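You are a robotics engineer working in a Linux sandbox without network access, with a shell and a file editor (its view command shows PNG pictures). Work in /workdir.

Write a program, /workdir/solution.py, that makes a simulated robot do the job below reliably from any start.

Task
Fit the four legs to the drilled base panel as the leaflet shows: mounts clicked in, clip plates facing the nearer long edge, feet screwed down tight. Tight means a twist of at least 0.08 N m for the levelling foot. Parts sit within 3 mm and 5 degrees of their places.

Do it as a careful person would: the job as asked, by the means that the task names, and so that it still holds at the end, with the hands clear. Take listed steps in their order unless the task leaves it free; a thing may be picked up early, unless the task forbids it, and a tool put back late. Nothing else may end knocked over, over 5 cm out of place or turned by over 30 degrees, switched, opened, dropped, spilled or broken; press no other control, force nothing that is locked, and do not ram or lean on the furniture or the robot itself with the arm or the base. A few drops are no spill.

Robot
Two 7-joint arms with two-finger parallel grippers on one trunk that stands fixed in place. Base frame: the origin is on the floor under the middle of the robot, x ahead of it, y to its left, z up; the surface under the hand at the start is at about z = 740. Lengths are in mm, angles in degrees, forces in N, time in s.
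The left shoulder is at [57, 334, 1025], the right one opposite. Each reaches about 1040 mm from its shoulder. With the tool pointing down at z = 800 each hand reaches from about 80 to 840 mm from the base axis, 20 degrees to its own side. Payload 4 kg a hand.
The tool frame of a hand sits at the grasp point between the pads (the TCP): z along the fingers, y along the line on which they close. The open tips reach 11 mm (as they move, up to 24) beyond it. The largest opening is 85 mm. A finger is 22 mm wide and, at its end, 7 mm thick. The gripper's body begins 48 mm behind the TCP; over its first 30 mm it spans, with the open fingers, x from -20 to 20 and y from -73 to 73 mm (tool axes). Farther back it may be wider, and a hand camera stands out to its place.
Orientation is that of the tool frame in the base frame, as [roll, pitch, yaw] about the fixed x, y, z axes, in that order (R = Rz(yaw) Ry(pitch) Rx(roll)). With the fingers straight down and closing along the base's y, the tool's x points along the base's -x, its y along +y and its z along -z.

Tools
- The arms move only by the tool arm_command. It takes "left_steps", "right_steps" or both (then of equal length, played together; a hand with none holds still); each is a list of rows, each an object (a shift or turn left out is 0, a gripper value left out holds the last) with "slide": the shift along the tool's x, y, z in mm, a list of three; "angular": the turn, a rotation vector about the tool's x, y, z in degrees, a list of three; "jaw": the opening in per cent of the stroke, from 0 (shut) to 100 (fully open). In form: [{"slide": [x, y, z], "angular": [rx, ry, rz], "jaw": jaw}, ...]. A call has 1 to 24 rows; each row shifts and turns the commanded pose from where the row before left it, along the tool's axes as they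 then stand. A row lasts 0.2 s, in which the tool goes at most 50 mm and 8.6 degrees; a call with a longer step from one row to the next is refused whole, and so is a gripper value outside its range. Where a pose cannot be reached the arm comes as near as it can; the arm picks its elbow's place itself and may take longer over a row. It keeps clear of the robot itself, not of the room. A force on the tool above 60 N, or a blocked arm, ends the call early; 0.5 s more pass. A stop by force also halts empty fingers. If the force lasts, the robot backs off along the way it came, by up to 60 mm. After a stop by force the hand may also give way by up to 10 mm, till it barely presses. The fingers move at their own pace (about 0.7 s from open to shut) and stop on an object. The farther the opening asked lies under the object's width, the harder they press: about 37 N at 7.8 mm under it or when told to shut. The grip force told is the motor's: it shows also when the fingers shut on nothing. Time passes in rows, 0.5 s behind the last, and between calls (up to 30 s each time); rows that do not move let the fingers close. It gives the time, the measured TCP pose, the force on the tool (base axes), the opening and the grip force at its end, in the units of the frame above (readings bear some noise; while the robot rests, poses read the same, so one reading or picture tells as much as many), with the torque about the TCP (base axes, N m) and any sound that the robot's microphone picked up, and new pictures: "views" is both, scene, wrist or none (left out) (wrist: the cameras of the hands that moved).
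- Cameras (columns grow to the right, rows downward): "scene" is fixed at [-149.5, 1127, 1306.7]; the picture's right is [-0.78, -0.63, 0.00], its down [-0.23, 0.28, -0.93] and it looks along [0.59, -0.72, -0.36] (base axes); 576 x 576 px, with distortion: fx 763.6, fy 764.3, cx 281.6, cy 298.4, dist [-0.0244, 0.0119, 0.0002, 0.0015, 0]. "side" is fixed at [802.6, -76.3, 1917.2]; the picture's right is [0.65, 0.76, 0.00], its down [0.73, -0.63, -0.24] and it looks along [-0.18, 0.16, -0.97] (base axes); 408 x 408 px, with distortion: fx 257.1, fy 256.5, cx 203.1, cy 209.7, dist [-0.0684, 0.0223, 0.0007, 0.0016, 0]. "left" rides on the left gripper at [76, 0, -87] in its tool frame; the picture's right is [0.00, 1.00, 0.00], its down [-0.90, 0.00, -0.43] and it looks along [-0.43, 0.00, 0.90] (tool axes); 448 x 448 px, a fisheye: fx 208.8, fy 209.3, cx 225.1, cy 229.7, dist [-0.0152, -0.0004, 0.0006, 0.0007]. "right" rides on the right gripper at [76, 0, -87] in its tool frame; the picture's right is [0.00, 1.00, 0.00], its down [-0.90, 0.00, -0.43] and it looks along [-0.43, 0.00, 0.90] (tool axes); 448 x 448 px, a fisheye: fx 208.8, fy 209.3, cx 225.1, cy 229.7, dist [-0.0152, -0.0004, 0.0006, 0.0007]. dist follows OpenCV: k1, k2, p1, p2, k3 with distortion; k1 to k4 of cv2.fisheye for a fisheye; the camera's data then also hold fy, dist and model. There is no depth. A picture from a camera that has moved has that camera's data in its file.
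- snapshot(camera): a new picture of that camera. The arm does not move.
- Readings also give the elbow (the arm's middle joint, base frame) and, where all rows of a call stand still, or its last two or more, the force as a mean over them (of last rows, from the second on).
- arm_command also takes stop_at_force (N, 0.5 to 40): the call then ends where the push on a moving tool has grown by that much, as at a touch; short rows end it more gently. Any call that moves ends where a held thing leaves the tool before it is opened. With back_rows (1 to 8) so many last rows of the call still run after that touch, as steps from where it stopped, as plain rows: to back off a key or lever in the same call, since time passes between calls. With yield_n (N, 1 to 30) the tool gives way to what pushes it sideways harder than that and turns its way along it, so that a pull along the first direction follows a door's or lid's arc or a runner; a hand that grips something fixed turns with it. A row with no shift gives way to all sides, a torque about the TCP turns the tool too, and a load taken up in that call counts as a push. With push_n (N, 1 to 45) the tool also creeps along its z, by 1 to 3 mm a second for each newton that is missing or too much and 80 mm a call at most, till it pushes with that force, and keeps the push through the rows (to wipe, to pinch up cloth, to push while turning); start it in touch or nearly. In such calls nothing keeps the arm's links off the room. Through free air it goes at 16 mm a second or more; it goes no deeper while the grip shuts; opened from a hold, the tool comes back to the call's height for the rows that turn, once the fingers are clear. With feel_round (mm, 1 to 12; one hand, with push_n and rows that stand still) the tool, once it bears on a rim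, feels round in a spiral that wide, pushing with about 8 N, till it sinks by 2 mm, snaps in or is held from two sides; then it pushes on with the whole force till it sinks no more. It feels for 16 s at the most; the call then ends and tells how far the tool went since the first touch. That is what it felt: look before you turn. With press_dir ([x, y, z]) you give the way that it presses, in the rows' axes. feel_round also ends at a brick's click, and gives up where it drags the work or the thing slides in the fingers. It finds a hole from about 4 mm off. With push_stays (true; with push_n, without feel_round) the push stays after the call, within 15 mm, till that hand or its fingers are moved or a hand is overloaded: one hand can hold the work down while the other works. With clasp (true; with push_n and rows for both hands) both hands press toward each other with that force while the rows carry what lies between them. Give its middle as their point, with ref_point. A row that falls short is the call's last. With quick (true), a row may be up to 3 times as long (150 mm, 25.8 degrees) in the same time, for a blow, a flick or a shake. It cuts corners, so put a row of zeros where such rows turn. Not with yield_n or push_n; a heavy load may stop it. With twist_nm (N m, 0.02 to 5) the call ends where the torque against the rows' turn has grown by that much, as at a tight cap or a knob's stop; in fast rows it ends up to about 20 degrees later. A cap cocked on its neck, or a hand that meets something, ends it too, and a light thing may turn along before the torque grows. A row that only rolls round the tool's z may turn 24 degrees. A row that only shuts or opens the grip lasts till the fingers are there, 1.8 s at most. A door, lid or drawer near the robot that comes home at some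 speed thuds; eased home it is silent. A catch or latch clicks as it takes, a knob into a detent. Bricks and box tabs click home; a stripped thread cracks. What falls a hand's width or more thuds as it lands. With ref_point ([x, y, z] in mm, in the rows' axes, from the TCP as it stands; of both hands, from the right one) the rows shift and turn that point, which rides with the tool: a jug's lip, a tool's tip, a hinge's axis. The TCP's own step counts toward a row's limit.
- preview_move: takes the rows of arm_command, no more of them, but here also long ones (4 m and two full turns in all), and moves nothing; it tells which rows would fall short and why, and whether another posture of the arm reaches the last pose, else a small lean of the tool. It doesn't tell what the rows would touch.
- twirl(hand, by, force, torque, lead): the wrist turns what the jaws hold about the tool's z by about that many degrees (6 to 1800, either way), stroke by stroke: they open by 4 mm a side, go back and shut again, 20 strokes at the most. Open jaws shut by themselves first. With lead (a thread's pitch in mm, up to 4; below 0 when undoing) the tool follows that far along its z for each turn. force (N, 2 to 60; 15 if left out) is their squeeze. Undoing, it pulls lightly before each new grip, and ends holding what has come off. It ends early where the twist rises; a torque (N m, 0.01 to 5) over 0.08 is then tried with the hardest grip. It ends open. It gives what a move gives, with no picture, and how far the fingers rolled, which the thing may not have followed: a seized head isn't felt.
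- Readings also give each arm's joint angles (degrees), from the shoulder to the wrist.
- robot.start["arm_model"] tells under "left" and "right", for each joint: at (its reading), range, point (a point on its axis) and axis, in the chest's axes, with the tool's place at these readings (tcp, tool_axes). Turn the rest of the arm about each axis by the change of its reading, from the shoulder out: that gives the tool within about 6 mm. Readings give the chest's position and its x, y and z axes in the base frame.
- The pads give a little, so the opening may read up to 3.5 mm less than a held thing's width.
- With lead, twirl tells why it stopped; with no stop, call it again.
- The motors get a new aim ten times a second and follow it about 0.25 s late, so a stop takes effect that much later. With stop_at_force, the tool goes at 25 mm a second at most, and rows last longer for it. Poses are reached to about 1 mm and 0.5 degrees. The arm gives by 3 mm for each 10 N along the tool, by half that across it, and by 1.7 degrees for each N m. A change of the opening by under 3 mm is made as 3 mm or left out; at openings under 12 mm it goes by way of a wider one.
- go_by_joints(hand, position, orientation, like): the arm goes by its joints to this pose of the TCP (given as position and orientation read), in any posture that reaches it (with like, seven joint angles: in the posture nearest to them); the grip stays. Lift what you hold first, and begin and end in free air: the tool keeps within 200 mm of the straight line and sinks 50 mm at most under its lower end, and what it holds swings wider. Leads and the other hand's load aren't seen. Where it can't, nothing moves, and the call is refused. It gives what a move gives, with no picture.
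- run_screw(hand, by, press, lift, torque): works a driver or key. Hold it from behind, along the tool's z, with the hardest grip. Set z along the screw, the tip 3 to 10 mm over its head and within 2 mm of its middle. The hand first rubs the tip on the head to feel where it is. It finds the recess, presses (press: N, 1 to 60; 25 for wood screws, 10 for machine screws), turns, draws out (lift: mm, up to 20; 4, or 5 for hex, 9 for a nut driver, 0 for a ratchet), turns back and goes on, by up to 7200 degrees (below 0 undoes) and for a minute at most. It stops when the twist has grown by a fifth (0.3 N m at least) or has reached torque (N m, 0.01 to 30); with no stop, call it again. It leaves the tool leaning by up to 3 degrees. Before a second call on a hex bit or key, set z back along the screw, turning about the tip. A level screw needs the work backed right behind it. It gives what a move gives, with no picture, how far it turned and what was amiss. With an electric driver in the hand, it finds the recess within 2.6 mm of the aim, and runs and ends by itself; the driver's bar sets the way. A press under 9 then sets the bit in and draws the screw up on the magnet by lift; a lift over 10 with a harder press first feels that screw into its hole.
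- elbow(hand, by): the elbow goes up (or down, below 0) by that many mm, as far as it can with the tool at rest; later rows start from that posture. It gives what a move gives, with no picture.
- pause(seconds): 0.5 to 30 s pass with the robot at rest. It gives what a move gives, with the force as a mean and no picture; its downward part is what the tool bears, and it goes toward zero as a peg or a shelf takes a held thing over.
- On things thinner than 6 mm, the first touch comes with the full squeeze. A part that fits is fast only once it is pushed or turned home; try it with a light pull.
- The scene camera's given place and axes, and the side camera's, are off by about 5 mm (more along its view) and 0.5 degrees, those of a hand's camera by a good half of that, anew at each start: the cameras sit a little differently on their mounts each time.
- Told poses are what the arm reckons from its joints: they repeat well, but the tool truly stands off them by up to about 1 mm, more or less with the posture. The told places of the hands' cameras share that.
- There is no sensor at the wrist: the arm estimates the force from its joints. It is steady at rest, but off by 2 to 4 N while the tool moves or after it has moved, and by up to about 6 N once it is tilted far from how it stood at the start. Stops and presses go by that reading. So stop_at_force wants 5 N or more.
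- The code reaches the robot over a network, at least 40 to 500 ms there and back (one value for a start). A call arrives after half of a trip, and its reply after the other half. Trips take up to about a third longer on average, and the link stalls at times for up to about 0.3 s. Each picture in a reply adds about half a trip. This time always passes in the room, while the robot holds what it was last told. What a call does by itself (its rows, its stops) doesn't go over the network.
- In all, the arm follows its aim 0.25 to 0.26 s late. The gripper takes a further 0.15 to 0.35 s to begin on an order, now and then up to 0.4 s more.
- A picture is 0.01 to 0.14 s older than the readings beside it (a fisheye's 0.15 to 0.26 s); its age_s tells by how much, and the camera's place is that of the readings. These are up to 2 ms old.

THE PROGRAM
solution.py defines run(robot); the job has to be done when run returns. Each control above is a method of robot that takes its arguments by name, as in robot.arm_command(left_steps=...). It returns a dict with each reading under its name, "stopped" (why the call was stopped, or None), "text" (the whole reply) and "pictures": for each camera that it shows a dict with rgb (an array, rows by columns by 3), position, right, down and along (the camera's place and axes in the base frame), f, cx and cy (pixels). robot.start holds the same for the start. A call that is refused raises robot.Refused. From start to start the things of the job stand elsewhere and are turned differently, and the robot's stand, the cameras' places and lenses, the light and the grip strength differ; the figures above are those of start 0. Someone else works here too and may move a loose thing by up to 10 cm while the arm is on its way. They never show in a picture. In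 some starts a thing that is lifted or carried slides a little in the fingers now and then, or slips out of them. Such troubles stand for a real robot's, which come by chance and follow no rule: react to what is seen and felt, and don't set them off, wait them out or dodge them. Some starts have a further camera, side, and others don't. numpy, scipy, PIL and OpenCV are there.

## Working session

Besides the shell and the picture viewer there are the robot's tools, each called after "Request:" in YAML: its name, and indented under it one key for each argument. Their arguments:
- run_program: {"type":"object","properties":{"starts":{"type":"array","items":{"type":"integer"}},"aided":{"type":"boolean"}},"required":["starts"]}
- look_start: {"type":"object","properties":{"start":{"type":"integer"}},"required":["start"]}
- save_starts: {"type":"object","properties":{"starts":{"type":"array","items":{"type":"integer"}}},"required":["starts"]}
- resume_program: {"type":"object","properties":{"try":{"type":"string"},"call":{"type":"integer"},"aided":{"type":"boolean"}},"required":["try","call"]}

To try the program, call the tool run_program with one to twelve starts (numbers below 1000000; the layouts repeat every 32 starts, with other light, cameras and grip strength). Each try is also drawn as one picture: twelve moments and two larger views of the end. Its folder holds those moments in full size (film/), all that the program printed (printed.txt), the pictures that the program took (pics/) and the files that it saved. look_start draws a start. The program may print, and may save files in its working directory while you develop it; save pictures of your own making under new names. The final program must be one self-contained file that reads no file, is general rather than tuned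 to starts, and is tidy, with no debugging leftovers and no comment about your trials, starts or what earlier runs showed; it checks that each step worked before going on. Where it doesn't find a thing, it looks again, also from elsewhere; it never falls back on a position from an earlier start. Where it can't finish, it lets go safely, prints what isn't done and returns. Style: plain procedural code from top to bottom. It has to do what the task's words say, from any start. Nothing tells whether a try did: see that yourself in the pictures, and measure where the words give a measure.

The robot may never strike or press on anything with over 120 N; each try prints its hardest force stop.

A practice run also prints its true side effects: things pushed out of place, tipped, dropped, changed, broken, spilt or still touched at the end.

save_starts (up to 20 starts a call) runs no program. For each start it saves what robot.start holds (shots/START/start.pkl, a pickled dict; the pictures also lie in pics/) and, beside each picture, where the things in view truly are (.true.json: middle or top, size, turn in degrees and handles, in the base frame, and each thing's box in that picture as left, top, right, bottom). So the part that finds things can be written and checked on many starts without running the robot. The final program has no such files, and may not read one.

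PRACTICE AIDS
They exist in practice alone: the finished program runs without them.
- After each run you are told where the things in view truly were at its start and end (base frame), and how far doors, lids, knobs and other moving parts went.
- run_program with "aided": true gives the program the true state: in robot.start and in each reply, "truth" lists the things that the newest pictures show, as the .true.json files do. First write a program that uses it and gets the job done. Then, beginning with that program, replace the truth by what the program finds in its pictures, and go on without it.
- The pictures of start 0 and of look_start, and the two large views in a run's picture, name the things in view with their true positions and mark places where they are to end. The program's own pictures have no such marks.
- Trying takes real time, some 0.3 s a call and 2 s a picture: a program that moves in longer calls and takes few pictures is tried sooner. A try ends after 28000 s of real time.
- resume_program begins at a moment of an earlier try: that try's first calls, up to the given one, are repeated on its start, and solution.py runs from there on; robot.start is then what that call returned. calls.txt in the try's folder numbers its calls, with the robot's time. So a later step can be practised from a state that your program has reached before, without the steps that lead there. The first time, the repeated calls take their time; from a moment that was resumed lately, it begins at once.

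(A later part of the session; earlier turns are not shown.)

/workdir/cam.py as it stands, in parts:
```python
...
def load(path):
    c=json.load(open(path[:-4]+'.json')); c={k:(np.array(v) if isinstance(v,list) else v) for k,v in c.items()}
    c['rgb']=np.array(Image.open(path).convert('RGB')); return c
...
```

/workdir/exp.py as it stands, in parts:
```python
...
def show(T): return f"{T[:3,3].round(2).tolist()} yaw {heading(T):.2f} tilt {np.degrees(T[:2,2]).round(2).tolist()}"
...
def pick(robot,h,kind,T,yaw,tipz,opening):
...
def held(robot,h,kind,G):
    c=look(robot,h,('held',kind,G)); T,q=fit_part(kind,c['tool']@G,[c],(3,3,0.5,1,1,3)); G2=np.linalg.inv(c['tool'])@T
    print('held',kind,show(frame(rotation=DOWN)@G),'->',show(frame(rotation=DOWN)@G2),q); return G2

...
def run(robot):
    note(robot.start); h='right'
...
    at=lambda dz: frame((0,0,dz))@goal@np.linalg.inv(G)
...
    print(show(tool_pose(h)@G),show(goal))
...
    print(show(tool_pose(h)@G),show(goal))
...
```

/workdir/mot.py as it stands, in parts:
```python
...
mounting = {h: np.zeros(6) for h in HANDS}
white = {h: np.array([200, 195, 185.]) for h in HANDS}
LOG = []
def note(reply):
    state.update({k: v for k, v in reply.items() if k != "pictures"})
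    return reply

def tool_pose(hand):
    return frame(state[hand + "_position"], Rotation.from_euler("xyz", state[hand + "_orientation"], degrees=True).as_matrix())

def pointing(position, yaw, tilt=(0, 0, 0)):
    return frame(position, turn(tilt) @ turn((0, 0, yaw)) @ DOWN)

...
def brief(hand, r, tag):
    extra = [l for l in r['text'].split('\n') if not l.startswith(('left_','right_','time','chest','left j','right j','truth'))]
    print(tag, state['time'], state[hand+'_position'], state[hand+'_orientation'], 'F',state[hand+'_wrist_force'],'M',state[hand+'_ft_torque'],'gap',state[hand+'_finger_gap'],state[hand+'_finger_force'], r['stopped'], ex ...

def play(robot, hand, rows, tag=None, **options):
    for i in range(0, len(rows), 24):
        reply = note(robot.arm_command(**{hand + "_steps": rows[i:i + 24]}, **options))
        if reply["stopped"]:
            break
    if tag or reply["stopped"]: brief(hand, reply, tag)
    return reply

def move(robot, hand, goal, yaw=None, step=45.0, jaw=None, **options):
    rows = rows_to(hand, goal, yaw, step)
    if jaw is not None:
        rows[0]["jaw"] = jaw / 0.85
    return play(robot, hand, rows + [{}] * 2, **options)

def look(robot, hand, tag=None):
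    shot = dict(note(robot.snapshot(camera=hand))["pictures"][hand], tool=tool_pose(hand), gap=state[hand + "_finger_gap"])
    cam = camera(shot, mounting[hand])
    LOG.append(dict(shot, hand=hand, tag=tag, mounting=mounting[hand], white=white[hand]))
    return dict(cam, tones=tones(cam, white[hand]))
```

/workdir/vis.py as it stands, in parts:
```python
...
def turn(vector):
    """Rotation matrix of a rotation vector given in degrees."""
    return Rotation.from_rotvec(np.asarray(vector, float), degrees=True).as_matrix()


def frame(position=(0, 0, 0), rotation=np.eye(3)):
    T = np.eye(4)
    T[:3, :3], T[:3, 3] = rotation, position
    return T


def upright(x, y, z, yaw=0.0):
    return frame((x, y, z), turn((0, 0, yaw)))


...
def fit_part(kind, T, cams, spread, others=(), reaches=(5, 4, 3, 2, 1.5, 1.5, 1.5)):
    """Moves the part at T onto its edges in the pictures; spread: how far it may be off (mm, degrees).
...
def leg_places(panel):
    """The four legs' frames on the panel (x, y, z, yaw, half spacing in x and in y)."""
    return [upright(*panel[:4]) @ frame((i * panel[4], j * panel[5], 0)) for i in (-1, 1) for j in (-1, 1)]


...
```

Request:
run_program:
  starts: [0]

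```text
start 0: the program ran to its end; ended at 98 s after 53 calls; force stops 0; side effects: none; picture: runs/006_start0/film.png
truly, at the start (base frame, mm): leg tube middle [746.0, 508.0, 782.0], turned -77.0 degrees; kickboard clip middle [472.0, 449.0, 748.0], turned -113.0 degrees; leg tube middle [789.0, -480.0, 782.0], turned -68.0 degrees; kickboard clip middle [484.0, -354.0, 748.0], turned -98.0 degrees; leg tube middle [703.0, 283.0, 782.0], turned -8.0 degrees; kickboard clip middle [624.0, 424.0, 748.0], turned 88.0 degrees; leg tube middle [697.0, -253.0, 782.0], turned -13.0 degrees; kickboard clip middle [581.0, -355.0, 748.0], turned 111.0 degrees; leg mount middle [465.0, 292.0, 757.0], turned -177.0 degrees; levelling foot middle [716.0, 403.0, 755.0], turned 165.0 degrees; leg mount middle [482.0, -257.0, 757.0], turned -60.0 degrees; levelling foot middle [556.0, -448.0, 755.0], turned -114.0 degrees; leg mount middle [577.0, 311.0, 757.0], turned -119.0 degrees; levelling foot middle [866.0, 255.0, 755.0], turned -106.0 degrees; leg mount middle [592.0, -258.0, 757.0], turned 81.0 degrees; levelling foot middle [672.0, -357.0, 755.0], turned -117.0 degrees
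truly, at the end (base frame, mm): leg tube middle [746.0, 508.0, 782.0], turned -77.0 degrees; kickboard clip middle [472.0, 449.0, 748.0], turned -113.0 degrees; leg tube middle [789.0, -480.0, 782.0], turned -68.0 degrees; kickboard clip middle [484.0, -354.0, 748.0], turned -98.0 degrees; leg tube middle [703.0, 283.0, 782.0], turned -8.0 degrees; kickboard clip middle [624.0, 424.0, 748.0], turned 88.0 degrees; leg tube middle [697.0, -253.0, 782.0], turned -13.0 degrees; kickboard clip middle [581.0, -355.0, 748.0], turned 111.0 degrees; leg mount middle [465.0, 292.0, 757.0], turned -177.0 degrees; levelling foot middle [716.0, 403.0, 755.0], turned 165.0 degrees; leg mount middle [516.0, -129.0, 764.0], turned -90.0 degrees; levelling foot middle [556.0, -448.0, 755.0], turned -114.0 degrees; leg mount middle [577.0, 311.0, 757.0], turned -119.0 degrees; levelling foot middle [866.0, 255.0, 755.0], turned -106.0 degrees; leg mount middle [692.0, -129.0, 764.0], turned 90.0 degrees; levelling foot middle [672.0, -357.0, 755.0], turned -117.0 degrees
05, 0.26, -0.1] gap 42.5 36.7 None []
lift 76.5 [592.6, -260.9, 909.7] [-179.8, -0.1, 170.9] F [-1.5, -0.3, -0.1] M [0.13, -0.09, -0.1] gap 42.5 36.7 None []
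hover 80.3 [691.1, -131.3, 808.4] [-179.8, -0.1, -179.8] F [0.4, -0.9, 2.9] M [0.05, 0.04, 0.12] gap 42.5 37.6 None []
held mount [-0.04, 0.0, -37.99] yaw 89.88 tilt [-0.09, -0.2] -> [0.58, -1.7, -38.32] yaw 89.63 tilt [-0.14, -0.05] 0.953711468742257
near 81.5 [692.4, -132.0, 798.5] [-179.6, -0.3, -179.9] F [0.0, -2.5, 2.1] M [-0.14, -0.18, -0.02] gap 42.5 36.9 None []
[692.78, -133.97, 760.19] yaw 89.73 tilt [0.16, 0.35] [692.09, -131.9, 756.6] yaw 89.84 tilt [0.0, 0.0]
touch 83.3 [692.4, -132.2, 797.7] [-179.6, -0.3, -179.9] F [0.5, -2.1, 3.6] M [-0.32, 0.03, -0.04] gap 42.5 37.1 stopped in row 6 (right hand): the force on the tool changed by as much as was asked; the commanded pose now lies on the row's line, as far along as the tool got ["stopped in row 6 (right hand): the force on the tool changed by as much as was asked; the commanded pose now lies on the row's line, as far along as the tool got"]
[692.78, -134.17, 759.39] yaw 89.73 tilt [0.16, 0.35]
feel 90.8 [692.2, -128.9, 785.2] [-179.8, -0.2, -180.0] F [-1.5, -1.2, 2.8] M [-0.18, -0.16, -0.08] gap 42.5 36.5 stopped in row 8 (right hand): it sank and bears again, or is held from two sides; the commanded pose is now the measured one ['the right tool went since the first touch: [-0.3, 3.2, -12.0]', 'heard: snap', 'stopped in row 8 (right hand): it sank and bears again, or is held from two sides; the commanded pose is now the measured one']
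[692.65, -130.74, 746.89] yaw 89.63 tilt [0.06, 0.15]
push 93.1 [692.8, -129.0, 783.5] [-179.8, 0.2, -180.0] F [-19.1, -7.6, 43.7] M [-0.13, 0.29, -0.08] gap 42.5 36.7 None []
[693.51, -130.84, 745.19] yaw 89.63 tilt [-0.34, 0.15]
pull 94.0 [692.4, -129.2, 783.5] [-179.8, 0.2, 179.9] F [-1.6, -0.6, 3.2] M [-0.01, -0.08, -0.07] gap 42.5 36.8 stopped in row 2 (right hand): the force on the tool changed by as much as was asked; the commanded pose now lies on the row's line, as far along as the tool got ["stopped in row 2 (right hand): the force on the tool changed by as much as was asked; the commanded pose now lies on the row's line, as far along as the tool got"]
[693.11, -131.04, 745.19] yaw 89.53 tilt [-0.34, 0.15]
open 95.2 [692.3, -129.2, 783.3] [-179.8, 0.2, 179.9] F [-1.0, 0.1, 1.9] M [0.03, -0.07, -0.03] gap 64.5 0.0 None []
after [691.53, -130.8, 747.3] yaw 89.89 tilt [0.69, 0.43] 0.9368420423625601
```

```bash
cd /workdir; cat $(ls -d runs/* | tail -1)/printed.txt
```

```text
(array([0.33646823, 0.46946334, 0.55863019, 0.17190115, 0.28680138,
       0.0546144 ]), array([ 6.04558082e+02,  2.37206754e+01,  7.56601877e+02, -1.60058336e-01,
        8.79652072e+01,  1.55372193e+02]), array([205., 199., 181.], dtype=float32), np.float64(0.1717117115201311), 46)
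mount [481.21, -258.89, 740.68] yaw -60.44 tilt [-0.03, -0.01] 0.9559041709773167
at 31.4 [481.1, -258.3, 777.7] [-179.9, -0.2, 30.1] F [0.1, -0.1, 2.7] M [-0.2, 0.09, 0.13] gap 62.0 0.1 None []
grip 33.3 [481.2, -258.4, 777.9] [-179.9, -0.2, 30.1] F [0.1, -0.2, 2.8] M [-0.19, 0.1, 0.13] gap 42.5 36.9 None []
lift 35.5 [481.7, -257.9, 909.9] [-179.9, -0.2, 30.1] F [0.1, -1.4, 0.9] M [0.26, 0.18, -0.12] gap 42.5 36.8 None []
hover 38.5 [516.1, -131.2, 837.8] [-180.0, -0.1, 0.3] F [-0.4, 0.7, 1.0] M [-0.06, -0.01, -0.02] gap 23.5 1.9 stopped in row 4 (right hand): the held thing left the tool; the commanded pose is now the measured one ['heard: thud', 'stopped in row 4 (right hand): the held thing left the tool; the commanded pose is now the measured one']
held mount [0.37, 0.0, -37.21] yaw 89.46 tilt [-0.16, -0.11] -> [1.55, 2.67, -37.21] yaw 89.80 tilt [-0.35, -0.12] 0.3281718292209814
near 39.7 [517.9, -128.6, 797.7] [-179.9, -0.3, 0.3] F [-0.5, -0.1, 1.6] M [-0.19, 0.16, -0.13] gap 0.0 29.7 None []
[516.56, -131.21, 760.47] yaw -89.90 tilt [0.05, 0.02] [516.16, -131.41, 756.6] yaw -90.16 tilt [0.0, 0.0]
touch 41.7 [518.0, -129.7, 794.8] [-179.9, -0.3, -0.1] F [-0.7, 0.0, 2.7] M [-0.2, 0.06, -0.06] gap 0.0 27.0 stopped in row 7 (right hand): the force on the tool changed by as much as was asked; the commanded pose now lies on the row's line, as far along as the tool got ["stopped in row 7 (right hand): the force on the tool changed by as much as was asked; the commanded pose now lies on the row's line, as far along as the tool got"]
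[516.64, -132.3, 757.57] yaw -90.30 tilt [0.05, 0.02]
feel 52.0 [517.2, -130.1, 793.5] [179.7, 0.9, -0.2] F [0.1, -0.7, 1.9] M [-0.06, 0.25, 0.07] gap 0.0 26.8 stopped in row 8 (right hand): it sank and bears again, or is held from two sides; the commanded pose is now the measured one ['the right tool went since the first touch: [-0.8, -0.4, -1.4]', 'heard: snap', 'stopped in row 8 (right hand): it sank and bears again, or is held from two sides; the commanded pose is now the measured one']
[515.06, -132.95, 756.33] yaw -90.40 tilt [1.26, 0.41]
push 54.3 [517.3, -130.1, 793.4] [179.8, 0.9, -0.2] F [-12.2, -6.8, 45.0] M [-0.24, 0.7, 0.05] gap 0.0 26.5 None []
[515.16, -132.89, 756.22] yaw -90.40 tilt [1.25, 0.31]
pull 55.2 [516.8, -130.1, 793.5] [179.7, 0.9, -0.2] F [-1.0, -0.6, 3.2] M [-0.09, 0.16, 0.05] gap 0.0 27.2 stopped in row 2 (right hand): the force on the tool changed by as much as was asked; the commanded pose now lies on the row's line, as far along as the tool got ["stopped in row 2 (right hand): the force on the tool changed by as much as was asked; the commanded pose now lies on the row's line, as far along as the tool got"]
[514.66, -132.95, 756.33] yaw -90.40 tilt [1.26, 0.41]
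open 61.0 [517.0, -130.0, 794.3] [-180.0, 0.9, -0.2] F [-1.6, -1.4, 5.4] M [0.07, 0.23, -0.01] gap 2.4 0.1 None []
after [515.92, -134.2, 757.87] yaw -90.21 tilt [-0.39, 1.29] 0.9775992271339164
mount [592.2, -260.38, 740.51] yaw 80.78 tilt [0.01, -0.0] 0.8926455607706404
at 72.5 [592.1, -260.5, 778.2] [-179.8, -0.1, 170.9] F [-0.3, -1.0, 1.9] M [0.04, 0.26, -0.1] gap 62.0 0.0 None []
grip 74.3 [592.3, -260.4, 778.5] [-179.8, -0.1, 170.9] F [-0.2, -1.0, 1.9] M [0.05, 0.26, -0.1] gap 42.5 36.7 None []
lift 76.5 [592.6, -260.9, 909.7] [-179.8, -0.1, 170.9] F [-1.5, -0.3, -0.1] M [0.13, -0.09, -0.1] gap 42.5 36.7 None []
hover 80.3 [691.1, -131.3, 808.4] [-179.8, -0.1, -179.8] F [0.4, -0.9, 2.9] M [0.05, 0.04, 0.12] gap 42.5 37.6 None []
held mount [-0.04, 0.0, -37.99] yaw 89.88 tilt [-0.09, -0.2] -> [0.58, -1.7, -38.32] yaw 89.63 tilt [-0.14, -0.05] 0.953711468742257
near 81.5 [692.4, -132.0, 798.5] [-179.6, -0.3, -179.9] F [0.0, -2.5, 2.1] M [-0.14, -0.18, -0.02] gap 42.5 36.9 None []
[692.78, -133.97, 760.19] yaw 89.73 tilt [0.16, 0.35] [692.09, -131.9, 756.6] yaw 89.84 tilt [0.0, 0.0]
touch 83.3 [692.4, -132.2, 797.7] [-179.6, -0.3, -179.9] F [0.5, -2.1, 3.6] M [-0.32, 0.03, -0.04] gap 42.5 37.1 stopped in row 6 (right hand): the force on the tool changed by as much as was asked; the commanded pose now lies on the row's line, as far along as the tool got ["stopped in row 6 (right hand): the force on the tool changed by as much as was asked; the commanded pose now lies on the row's line, as far along as the tool got"]
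[692.78, -134.17, 759.39] yaw 89.73 tilt [0.16, 0.35]
feel 90.8 [692.2, -128.9, 785.2] [-179.8, -0.2, -180.0] F [-1.5, -1.2, 2.8] M [-0.18, -0.16, -0.08] gap 42.5 36.5 stopped in row 8 (right hand): it sank and bears again, or is held from two sides; the commanded pose is now the measured one ['the right tool went since the first touch: [-0.3, 3.2, -12.0]', 'heard: snap', 'stopped in row 8 (right hand): it sank and bears again, or is held from two sides; the commanded pose is now the measured one']
[692.65, -130.74, 746.89] yaw 89.63 tilt [0.06, 0.15]
push 93.1 [692.8, -129.0, 783.5] [-179.8, 0.2, -180.0] F [-19.1, -7.6, 43.7] M [-0.13, 0.29, -0.08] gap 42.5 36.7 None []
[693.51, -130.84, 745.19] yaw 89.63 tilt [-0.34, 0.15]
pull 94.0 [692.4, -129.2, 783.5] [-179.8, 0.2, 179.9] F [-1.6, -0.6, 3.2] M [-0.01, -0.08, -0.07] gap 42.5 36.8 stopped in row 2 (right hand): the force on the tool changed by as much as was asked; the commanded pose now lies on the row's line, as far along as the tool got ["stopped in row 2 (right hand): the force on the tool changed by as much as was asked; the commanded pose now lies on the row's line, as far along as the tool got"]
[693.11, -131.04, 745.19] yaw 89.53 tilt [-0.34, 0.15]
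open 95.2 [692.3, -129.2, 783.3] [-179.8, 0.2, 179.9] F [-1.0, 0.1, 1.9] M [0.03, -0.07, -0.03] gap 64.5 0.0 None []
after [691.53, -130.8, 747.3] yaw 89.89 tilt [0.69, 0.43] 0.9368420423625601
```

```bash
cd /workdir; tail -3 runs/006_start0/calls.txt; python3 - <<'EOF'
s=open('exp.py').read()
s=s[:s.index('def run(robot)')]+'''
def side(robot,tag):
    look(robot,'left',tag)
def run(robot):
    note(robot.start); h='right'
    mounting[h]=np.array([0.88,-0.21,1.32,0.08,0.23,-0.09]); white[h]=np.array([205,199,181.])
    panel=np.array([604.6,23.45,755.7,-0.05,88,155]); z0=panel[2]-16
    legs=leg_places(panel); leg=legs[0]
    move(robot,'left',pointing((500,200,950),30),30)
    move(robot,'left',pointing((516,-20,850),90,(-25,0,0))@frame(rotation=turn((0,0,0))),90)
    move(robot,'left',pointing((516,40,850),90,(-55,0,0)),90)
    move(robot,'left',pointing((516,100,900),90),90)
    move(robot,'left',pointing((516,100,900),270),270)
    move(robot,'left',pointing((516,10,840),270,(-40,0,0)),270,tag='leftcam')
    move(robot,h,pointing((516,-131,900),0),0); move(robot,h,pointing((516,-131,830),0),0)
    c=look(robot,h); M,q=fit_part('mount',leg@upright(0,0,-9,90),[c],(2,2,0.3,0.1,0.1,3)); print('mount',show(M),q)
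    leg=upright(*M[:2,3],panel[2],0)
    G=pick(robot,h,'tube',upright(696.5,-255,z0,-13),-13,52,55)
    goal=leg@upright(0,0,25,0)
    at=lambda dz: frame((0,0,dz))@goal@np.linalg.inv(G)
    move(robot,h,at(70),0); G=held(robot,h,'tube',G); move(robot,h,at(15),step=20,tag='hover'); side(robot,'t0')
    held(robot,h,'tube',G)
    move(robot,h,at(3),tag='near')
    print(show(tool_pose(h)@G),show(goal))
    r=play(robot,h,[{}]*8,push_n=20,feel_round=3,tag='feel'); print(show(tool_pose(h)@G)); print(r.keys())
    side(robot,'t1')
    play(robot,h,[{}]*8,push_n=40,tag='push'); print(show(tool_pose(h)@G))
    play(robot,h,[{'slide':[0,0,-1]}]*6,stop_at_force=6,tag='pull'); print(show(tool_pose(h)@G))
    play(robot,h,[{}]*8,push_n=30,tag='push'); print(show(tool_pose(h)@G))
    play(robot,h,[{'jaw':65}],tag='open')
    move(robot,h,at(55),jaw=85); side(robot,'t2')
    c=look(robot,h); U,q=fit_part('tube',frame((0,0,-20))@goal,[c],(1,1,5,1,1,0.1)); print('after',show(U),q)
    move(robot,h,at(80))
    G=pick(robot,h,'clip',upright(489.4,-355.9,z0,172),-8,2,60)
    goal=U@upright(0,0,85,180)
    move(robot,h,at(40),0); move(robot,h,at(15),step=20,tag='hover'); G=held(robot,h,'clip',G); side(robot,'c0')
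    move(robot,h,at(3),tag='near')
    print(show(tool_pose(h)@G),show(goal))
    play(robot,h,[{'slide':[0,0,2]}]*8,stop_at_force=6,tag='down'); print(show(tool_pose(h)@G)); side(robot,'c1')
    play(robot,h,[{}]*8,push_n=12,feel_round=3,tag='feel'); print(show(tool_pose(h)@G)); side(robot,'c2')
    play(robot,h,[{}]*16,push_n=20,tag='push'); print(show(tool_pose(h)@G)); side(robot,'c3'); look(robot,h)
    play(robot,h,[{'jaw':70}],tag='open'); side(robot,'c4')
    move(robot,h,at(40),step=20,tag='up'); look(robot,h)
    move(robot,h,at(60),jaw=85)
    G=pick(robot,h,'foot',upright(555.1,-449.5,z0,0),-90,8,75)
    goal=U@upright(0,0,85,0)
    move(robot,h,at(40),-90); move(robot,h,at(15),step=20,tag='hover'); G=held(robot,h,'foot',G); side(robot,'f0')
    move(robot,h,at(3),tag='near')
    print(show(tool_pose(h)@G),show(goal))
    play(robot,h,[{}]*8,push_n=10,feel_round=3,tag='feel'); print(show(tool_pose(h)@G)); side(robot,'f1')
    for i in range(4):
        r=note(robot.twirl(hand=h,by=720,force=20,torque=0.15,lead=2.5)); brief(h,r,'twirl'); side(robot,'f2')
    move(robot,h,at(40),step=20,jaw=85,tag='up'); look(robot,h)
    pickle.dump(LOG,open('log.pkl','wb'))
'''
s=s.replace('''    move(robot,'left',pointing((516,-20,850),90,(-25,0,0))@frame(rotation=turn((0,0,0))),90)
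    move(robot,'left',pointing((516,40,850),90,(-55,0,0)),90)
    move(robot,'left',pointing((516,100,900),90),90)
    move(robot,'left',pointing((516,100,900),270),270)
    move(robot,'left',pointing((516,10,840),270,(-40,0,0)),270,tag='leftcam')
''','''    move(robot,'left',pointing((516,130,900),270),270)
    move(robot,'left',pointing((516,0,860),270,(-45,0,0)),270,tag='leftcam')
''')
open('exp.py','w').write(s)
EOF
cat vis.py mot.py exp.py > solution.py
```

```text
51 96.6 s arm_command
52 96.6 s snapshot
53 98.1 s arm_command
```

Request:
resume_program:
  try: "006_start0"
  call: 53

```text
start 0: the program ran to its end; ended at 369 s after 75 calls; force stops 0; side effects: none; picture: runs/007_start0/film.png
truly, at the start (base frame, mm): leg tube middle [746.0, 508.0, 782.0], turned -77.0 degrees; kickboard clip middle [472.0, 449.0, 748.0], turned -113.0 degrees; leg tube middle [789.0, -480.0, 782.0], turned -68.0 degrees; kickboard clip middle [484.0, -354.0, 748.0], turned -98.0 degrees; leg tube middle [703.0, 283.0, 782.0], turned -8.0 degrees; kickboard clip middle [624.0, 424.0, 748.0], turned 88.0 degrees; leg tube middle [697.0, -253.0, 782.0], turned -13.0 degrees; kickboard clip middle [581.0, -355.0, 748.0], turned 111.0 degrees; leg mount middle [465.0, 292.0, 757.0], turned -177.0 degrees; levelling foot middle [716.0, 403.0, 755.0], turned 165.0 degrees; leg mount middle [482.0, -257.0, 757.0], turned -60.0 degrees; levelling foot middle [556.0, -448.0, 755.0], turned -114.0 degrees; leg mount middle [577.0, 311.0, 757.0], turned -119.0 degrees; levelling foot middle [866.0, 255.0, 755.0], turned -106.0 degrees; leg mount middle [592.0, -258.0, 757.0], turned 81.0 degrees; levelling foot middle [672.0, -357.0, 755.0], turned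 -117.0 degrees
truly, at the end (base frame, mm): leg tube middle [746.0, 508.0, 782.0], turned -77.0 degrees; kickboard clip middle [472.0, 449.0, 748.0], turned -113.0 degrees; leg tube middle [789.0, -480.0, 782.0], turned -68.0 degrees; kickboard clip middle [510.0, -129.0, 789.0], turned -92.0 degrees; leg tube middle [703.0, 283.0, 782.0], turned -8.0 degrees; kickboard clip middle [624.0, 424.0, 748.0], turned 88.0 degrees; leg tube middle [516.0, -130.0, 804.0], turned -2.0 degrees; kickboard clip middle [581.0, -355.0, 748.0], turned 111.0 degrees; leg mount middle [465.0, 292.0, 757.0], turned -177.0 degrees; levelling foot middle [716.0, 403.0, 755.0], turned 165.0 degrees; leg mount middle [516.0, -130.0, 764.0], turned -91.0 degrees; levelling foot middle [516.0, -130.0, 845.0], turned 68.0 degrees; leg mount middle [577.0, 311.0, 757.0], turned -119.0 degrees; levelling foot middle [866.0, 255.0, 755.0], turned -106.0 degrees; leg mount middle [692.0, -131.0, 764.0], turned 89.0 degrees; levelling foot middle [672.0, -357.0, 755.0], turned -117.0 degrees
42.5 36.5 None []
[516.99, -133.7, 780.84] yaw 179.10 tilt [2.21, 0.72]
open 197.8 [518.9, -131.5, 805.5] [-178.9, -2.3, -179.9] F [-0.3, -0.6, 1.0] M [-0.15, -0.01, 0.0] gap 59.2 0.0 None []
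up 200.1 [521.8, -130.5, 899.0] [-177.1, -2.1, -179.5] F [0.3, -0.3, 0.1] M [0.08, 0.29, 0.0] gap 59.2 0.1 None []
foot [555.28, -450.17, 739.6] yaw -3.61 tilt [-0.0, 0.01] 0.825473127851886
at 207.8 [555.7, -450.5, 768.4] [-179.9, 0.1, 90.2] F [-1.3, 0.3, 2.4] M [0.02, -0.09, 0.04] gap 75.2 0.1 None []
grip 209.7 [555.7, -450.5, 768.8] [-179.9, 0.1, 90.2] F [-1.4, 0.4, 2.4] M [0.01, -0.1, 0.04] gap 53.7 36.7 None []
lift 211.8 [555.5, -450.4, 909.0] [-179.9, 0.1, 90.2] F [-1.1, -0.9, 0.1] M [0.01, -0.02, -0.11] gap 53.7 36.8 None []
hover 215.8 [517.5, -129.6, 889.6] [-177.6, 1.9, 93.6] F [0.3, -0.6, 1.9] M [0.06, 0.26, -0.04] gap 53.7 36.8 None []
held foot [-0.39, 0.0, -29.2] yaw 86.19 tilt [0.09, -0.1] -> [-0.34, -0.18, -29.44] yaw 86.15 tilt [-0.53, 0.02] 0.7980082018822618
near 217.1 [517.2, -128.9, 876.6] [-177.7, 1.2, 94.1] F [-0.3, 0.6, 2.5] M [-0.26, 0.02, -0.06] gap 53.7 36.4 None []
[515.86, -129.27, 847.19] yaw 0.24 tilt [2.19, 1.89] [516.13, -129.9, 844.57] yaw 0.01 tilt [2.09, 1.73]
feel 234.4 [518.9, -133.7, 873.0] [-178.6, 0.6, 94.9] F [0.0, 0.8, 9.3] M [-0.15, 0.18, -0.18] gap 53.7 36.8 None ['the right tool went since the first touch: [0.8, -5.5, -2.0]']
[518.0, -133.74, 843.57] yaw 1.05 tilt [1.32, 1.25]
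twirl 284.8 [518.2, -130.4, 869.7] [177.8, -0.6, -85.9] F [-0.6, -0.5, 0.8] M [-0.03, -0.09, 0.01] gap 66.0 0.0 None ['fingers rolled: 720.0', 'strokes: 5']
twirl 340.1 [519.6, -130.7, 867.7] [178.3, 2.1, -31.9] F [-1.3, -1.5, 2.2] M [0.12, -0.07, 0.11] gap 66.9 0.2 the twist at the wrist rose to the torque asked for ['fingers rolled: 540.0', 'strokes: 6', 'stopped: the twist at the wrist rose to the torque asked for']
twirl 352.6 [519.3, -131.0, 868.0] [178.4, 2.0, -36.1] F [-1.3, -0.5, 1.4] M [0.13, -0.05, -0.07] gap 66.0 0.1 the twist at the wrist rose to the torque asked for ['fingers rolled: 2.0', 'strokes: 2', 'stopped: the twist at the wrist rose to the torque asked for']
twirl 364.6 [518.9, -131.1, 868.3] [178.5, 2.1, -39.4] F [-1.0, -1.0, 1.0] M [0.09, -0.21, -0.16] gap 66.4 0.1 the twist at the wrist rose to the torque asked for ['fingers rolled: 2.0', 'strokes: 2', 'stopped: the twist at the wrist rose to the torque asked for']
up 369.0 [517.8, -129.8, 914.2] [-177.9, 1.0, 93.7] F [0.1, 0.2, 0.5] M [-0.09, 0.2, 0.1] gap 85.1 0.0 None []
```

```bash
cd /workdir; ls runs; cat $(ls -d runs/* | tail -1)/printed.txt | cut -c1-420
```

```text
003_start0
004_start0
005_start0
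006_start0
007_start0
leftcam 109.8 [516.3, 0.2, 859.8] [-180.0, 44.9, 89.9] F [-1.9, 0.7, 0.1] M [0.11, -0.41, 0.38] gap 85.1 0.0 None []
mount [515.86, -130.18, 746.63] yaw 89.67 tilt [-0.0, -0.0] 0.9682804120831326
tube [696.6, -254.9, 739.65] yaw -11.34 tilt [-0.02, 0.01] 0.9699387844641244
at 118.3 [696.4, -254.8, 815.3] [179.9, 0.3, 167.1] F [0.4, -0.7, 1.6] M [-0.01, 0.22, 0.1] gap 55.2 0.0 None []
grip 120.2 [696.5, -254.9, 815.6] [179.9, 0.3, 167.1] F [0.2, -0.8, 1.9] M [-0.01, 0.19, 0.1] gap 34.1 36.7 None []
lift 122.0 [697.7, -255.0, 910.3] [179.9, 0.3, 167.1] F [-1.3, 1.1, 0.1] M [-0.23, -0.13, -0.04] gap 34.1 36.5 None []
held tube [-0.31, 0.0, -75.95] yaw 1.56 tilt [0.28, 0.1] -> [-0.96, -1.03, -75.93] yaw 1.26 tilt [0.6, -0.14] 0.7035364753382074
hover 125.7 [515.6, -129.0, 871.7] [-180.0, 0.7, 178.5] F [0.7, 1.2, 0.4] M [-0.25, 0.28, 0.02] gap 34.1 37.0 None []
held tube [-0.96, -1.03, -75.93] yaw 1.26 tilt [0.6, -0.14] -> [-1.07, -1.14, -75.9] yaw 1.37 tilt [0.61, -0.02] 0.4286369284483981
near 127.0 [516.2, -128.8, 859.0] [-179.6, 0.3, 179.0] F [-1.2, 0.6, 0.1] M [-0.17, -0.13, 0.04] gap 34.1 37.1 None []
[515.61, -130.35, 783.07] yaw 0.25 tilt [0.3, 0.25] [515.86, -130.18, 780.7] yaw 0.00 tilt [0.0, 0.0]
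feel 145.4 [513.3, -128.9, 837.1] [-179.7, 1.5, -179.8] F [5.6, -2.0, 9.9] M [-0.27, -0.1, -0.36] gap 34.1 36.7 None ['the right tool went since the first touch: [-2.7, 0.1, 0.3]']
[514.33, -130.32, 761.17] yaw 1.45 tilt [-0.9, 0.15]
dict_keys(['stopped', 'text', 'time', 'left_position', 'left_orientation', 'left_wrist_force', 'left_mean force', 'left_ft_torque', 'left_finger_gap', 'left_finger_force', 'left_joint angles', 'left_elbow', 'right_position', 'right_orientation', 'right_wrist_force', 'right_mean force', 'right_ft_torque', 'right_finger_gap', 'right_finger_force', 'right_joint angles', 'right_elbow', "right joints allow a turn about th
push 147.7 [515.2, -128.4, 836.6] [-179.7, 2.1, 180.0] F [-0.6, -8.0, 39.2] M [-0.13, -0.22, -0.24] gap 34.1 37.0 None []
[517.02, -129.83, 760.69] yaw 1.25 tilt [-1.5, 0.16]
pull 148.7 [515.3, -128.3, 836.6] [-179.5, 2.0, 179.8] F [-2.0, -0.6, 2.7] M [-0.03, -0.17, -0.09] gap 34.1 36.7 stopped in row 2 (right hand): the force on the tool changed by as much as was asked; the commanded pose now lies on the row's line, as far along as the tool got ["stopped in row 2 (right hand): the force on the tool changed by as much as was asked; the commanded pose now lies on the row's line, as far alo
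[516.98, -130.0, 760.69] yaw 1.05 tilt [-1.4, 0.36]
push 150.8 [515.3, -128.2, 836.6] [-179.5, 2.3, 179.7] F [-9.6, -5.2, 30.4] M [-0.03, 0.02, -0.16] gap 34.1 37.1 None []
[517.38, -129.9, 760.7] yaw 0.95 tilt [-1.7, 0.37]
open 152.5 [515.2, -128.3, 836.5] [-179.5, 2.3, 179.7] F [-1.6, -0.5, 1.1] M [0.01, -0.08, -0.08] gap 55.7 0.1 None []
after [513.02, -132.47, 759.66] yaw 0.01 tilt [2.09, 1.73] 0.651806084853272
clip [489.58, -355.78, 739.79] yaw 172.15 tilt [-0.01, 0.0] 0.8955043223048093
at 160.7 [489.1, -356.3, 764.3] [-180.0, 0.1, 172.3] F [-0.4, 0.1, 2.6] M [-0.02, 0.2, 0.1] gap 60.5 0.0 None []
grip 162.4 [489.9, -356.1, 764.8] [-180.0, 0.2, 172.3] F [-0.7, 0.0, 2.4] M [0.03, 0.13, -0.03] gap 42.5 36.4 None []
lift 164.6 [490.5, -355.6, 910.3] [-180.0, 0.2, 172.3] F [-1.3, 1.3, 0.3] M [-0.27, -0.04, -0.18] gap 42.5 36.5 None []
hover 168.1 [517.6, -129.1, 884.1] [-178.1, -2.2, 179.7] F [0.4, 0.2, 2.0] M [0.06, 0.08, 0.0] gap 42.5 37.2 None []
held clip [-0.45, 0.0, -25.01] yaw 179.85 tilt [0.19, 0.0] -> [-0.76, -1.32, -24.83] yaw 178.98 tilt [0.01, -0.38] 0.48508528952046387
near 169.5 [517.2, -128.1, 872.6] [-178.1, -2.1, -178.9] F [0.2, -0.5, 2.7] M [0.1, 0.17, -0.11] gap 42.5 36.0 None []
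[515.57, -130.27, 847.87] yaw -179.89 tilt [2.08, 1.56] [516.13, -129.9, 844.57] yaw -179.99 tilt [2.09, 1.73]
down 171.7 [516.7, -128.7, 856.6] [-178.1, -2.1, -178.9] F [-0.1, 0.0, 1.8] M [-0.17, 0.05, -0.19] gap 42.5 36.5 None []
[515.07, -130.87, 831.87] yaw -179.89 tilt [2.08, 1.56]
feel 192.1 [518.8, -131.6, 806.4] [-178.7, -2.4, 179.2] F [-8.5, 3.5, 9.1] M [0.13, 0.24, 0.01] gap 42.5 36.7 None ['the right tool went since the first touch: [2.7, -2.2, -0.4]']
[516.97, -133.46, 781.66] yaw 178.20 tilt [2.42, 0.89]
push 196.0 [518.7, -131.9, 805.6] [-178.9, -2.2, -179.9] F [-9.9, 1.7, 20.0] M [0.21, 0.21, -0.06] gap 42.5 36.5 None []
[516.99, -133.7, 780.84] yaw 179.10 tilt [2.21, 0.72]
open 197.8 [518.9, -131.5, 805.5] [-178.9, -2.3, -179.9] F [-0.3, -0.6, 1.0] M [-0.15, -0.01, 0.0] gap 59.2 0.0 None []
up 200.1 [521.8, -130.5, 899.0] [-177.1, -2.1, -179.5] F [0.3, -0.3, 0.1] M [0.08, 0.29, 0.0] gap 59.2 0.1 None []
foot [555.28, -450.17, 739.6] yaw -3.61 tilt [-0.0, 0.01] 0.825473127851886
at 207.8 [555.7, -450.5, 768.4] [-179.9, 0.1, 90.2] F [-1.3, 0.3, 2.4] M [0.02, -0.09, 0.04] gap 75.2 0.1 None []
grip 209.7 [555.7, -450.5, 768.8] [-179.9, 0.1, 90.2] F [-1.4, 0.4, 2.4] M [0.01, -0.1, 0.04] gap 53.7 36.7 None []
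lift 211.8 [555.5, -450.4, 909.0] [-179.9, 0.1, 90.2] F [-1.1, -0.9, 0.1] M [0.01, -0.02, -0.11] gap 53.7 36.8 None []
hover 215.8 [517.5, -129.6, 889.6] [-177.6, 1.9, 93.6] F [0.3, -0.6, 1.9] M [0.06, 0.26, -0.04] gap 53.7 36.8 None []
held foot [-0.39, 0.0, -29.2] yaw 86.19 tilt [0.09, -0.1] -> [-0.34, -0.18, -29.44] yaw 86.15 tilt [-0.53, 0.02] 0.7980082018822618
near 217.1 [517.2, -128.9, 876.6] [-177.7, 1.2, 94.1] F [-0.3, 0.6, 2.5] M [-0.26, 0.02, -0.06] gap 53.7 36.4 None []
[515.86, -129.27, 847.19] yaw 0.24 tilt [2.19, 1.89] [516.13, -129.9, 844.57] yaw 0.01 tilt [2.09, 1.73]
feel 234.4 [518.9, -133.7, 873.0] [-178.6, 0.6, 94.9] F [0.0, 0.8, 9.3] M [-0.15, 0.18, -0.18] gap 53.7 36.8 None ['the right tool went since the first touch: [0.8, -5.5, -2.0]']
[518.0, -133.74, 843.57] yaw 1.05 tilt [1.32, 1.25]
twirl 284.8 [518.2, -130.4, 869.7] [177.8, -0.6, -85.9] F [-0.6, -0.5, 0.8] M [-0.03, -0.09, 0.01] gap 66.0 0.0 None ['fingers rolled: 720.0', 'strokes: 5']
twirl 340.1 [519.6, -130.7, 867.7] [178.3, 2.1, -31.9] F [-1.3, -1.5, 2.2] M [0.12, -0.07, 0.11] gap 66.9 0.2 the twist at the wrist rose to the torque asked for ['fingers rolled: 540.0', 'strokes: 6', 'stopped: the twist at the wrist rose to the torque asked for']
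twirl 352.6 [519.3, -131.0, 868.0] [178.4, 2.0, -36.1] F [-1.3, -0.5, 1.4] M [0.13, -0.05, -0.07] gap 66.0 0.1 the twist at the wrist rose to the torque asked for ['fingers rolled: 2.0', 'strokes: 2', 'stopped: the twist at the wrist rose to the torque asked for']
twirl 364.6 [518.9, -131.1, 868.3] [178.5, 2.1, -39.4] F [-1.0, -1.0, 1.0] M [0.09, -0.21, -0.16] gap 66.4 0.1 the twist at the wrist rose to the torque asked for ['fingers rolled: 2.0', 'strokes: 2', 'stopped: the twist at the wrist rose to the torque asked for']
up 369.0 [517.8, -129.8, 914.2] [-177.9, 1.0, 93.7] F [0.1, 0.2, 0.5] M [-0.09, 0.2, 0.1] gap 85.1 0.0 None []
```

```bash
cd /workdir; cat > showlog.py <<'EOF'
import pickle,sys,numpy as np,cv2
from PIL import Image
def sheet(L,out='v/a.png',cols=4,crop=(124,130,324,370),Z=2,g=0.7):
    ims=[]
    for i,d in L:
        im=(255*(d['rgb'][crop[1]:crop[3],crop[0]:crop[2]]/255.)**g).astype(np.uint8)
        im=cv2.resize(im,None,fx=Z,fy=Z,interpolation=cv2.INTER_CUBIC)
        t=d['tag']; cv2.putText(im,f"{i} {d['hand'][0]} {t if isinstance(t,str) or t is None else t[:2]}",(3,14),0,0.5,(255,255,0),1); ims.append(im)
    while len(ims)%cols: ims.append(0*ims[0])
    Image.fromarray(np.vstack([np.hstack(ims[i:i+cols]) for i in range(0,len(ims),cols)])).save(out)
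EOF
python3 -c "
from showlog import *
L=list(enumerate(pickle.load(open('runs/007_start0/log.pkl','rb'))))
sheet([l for l in L if l[1]['hand']=='left'],cols=6,crop=(165,110,285,320),Z=2.5)
sheet([l for l in L if l[1]['hand']=='right'],'v/b.png',cols=4,crop=(124,170,324,370),Z=2)
"
```

```text
(no output)
```

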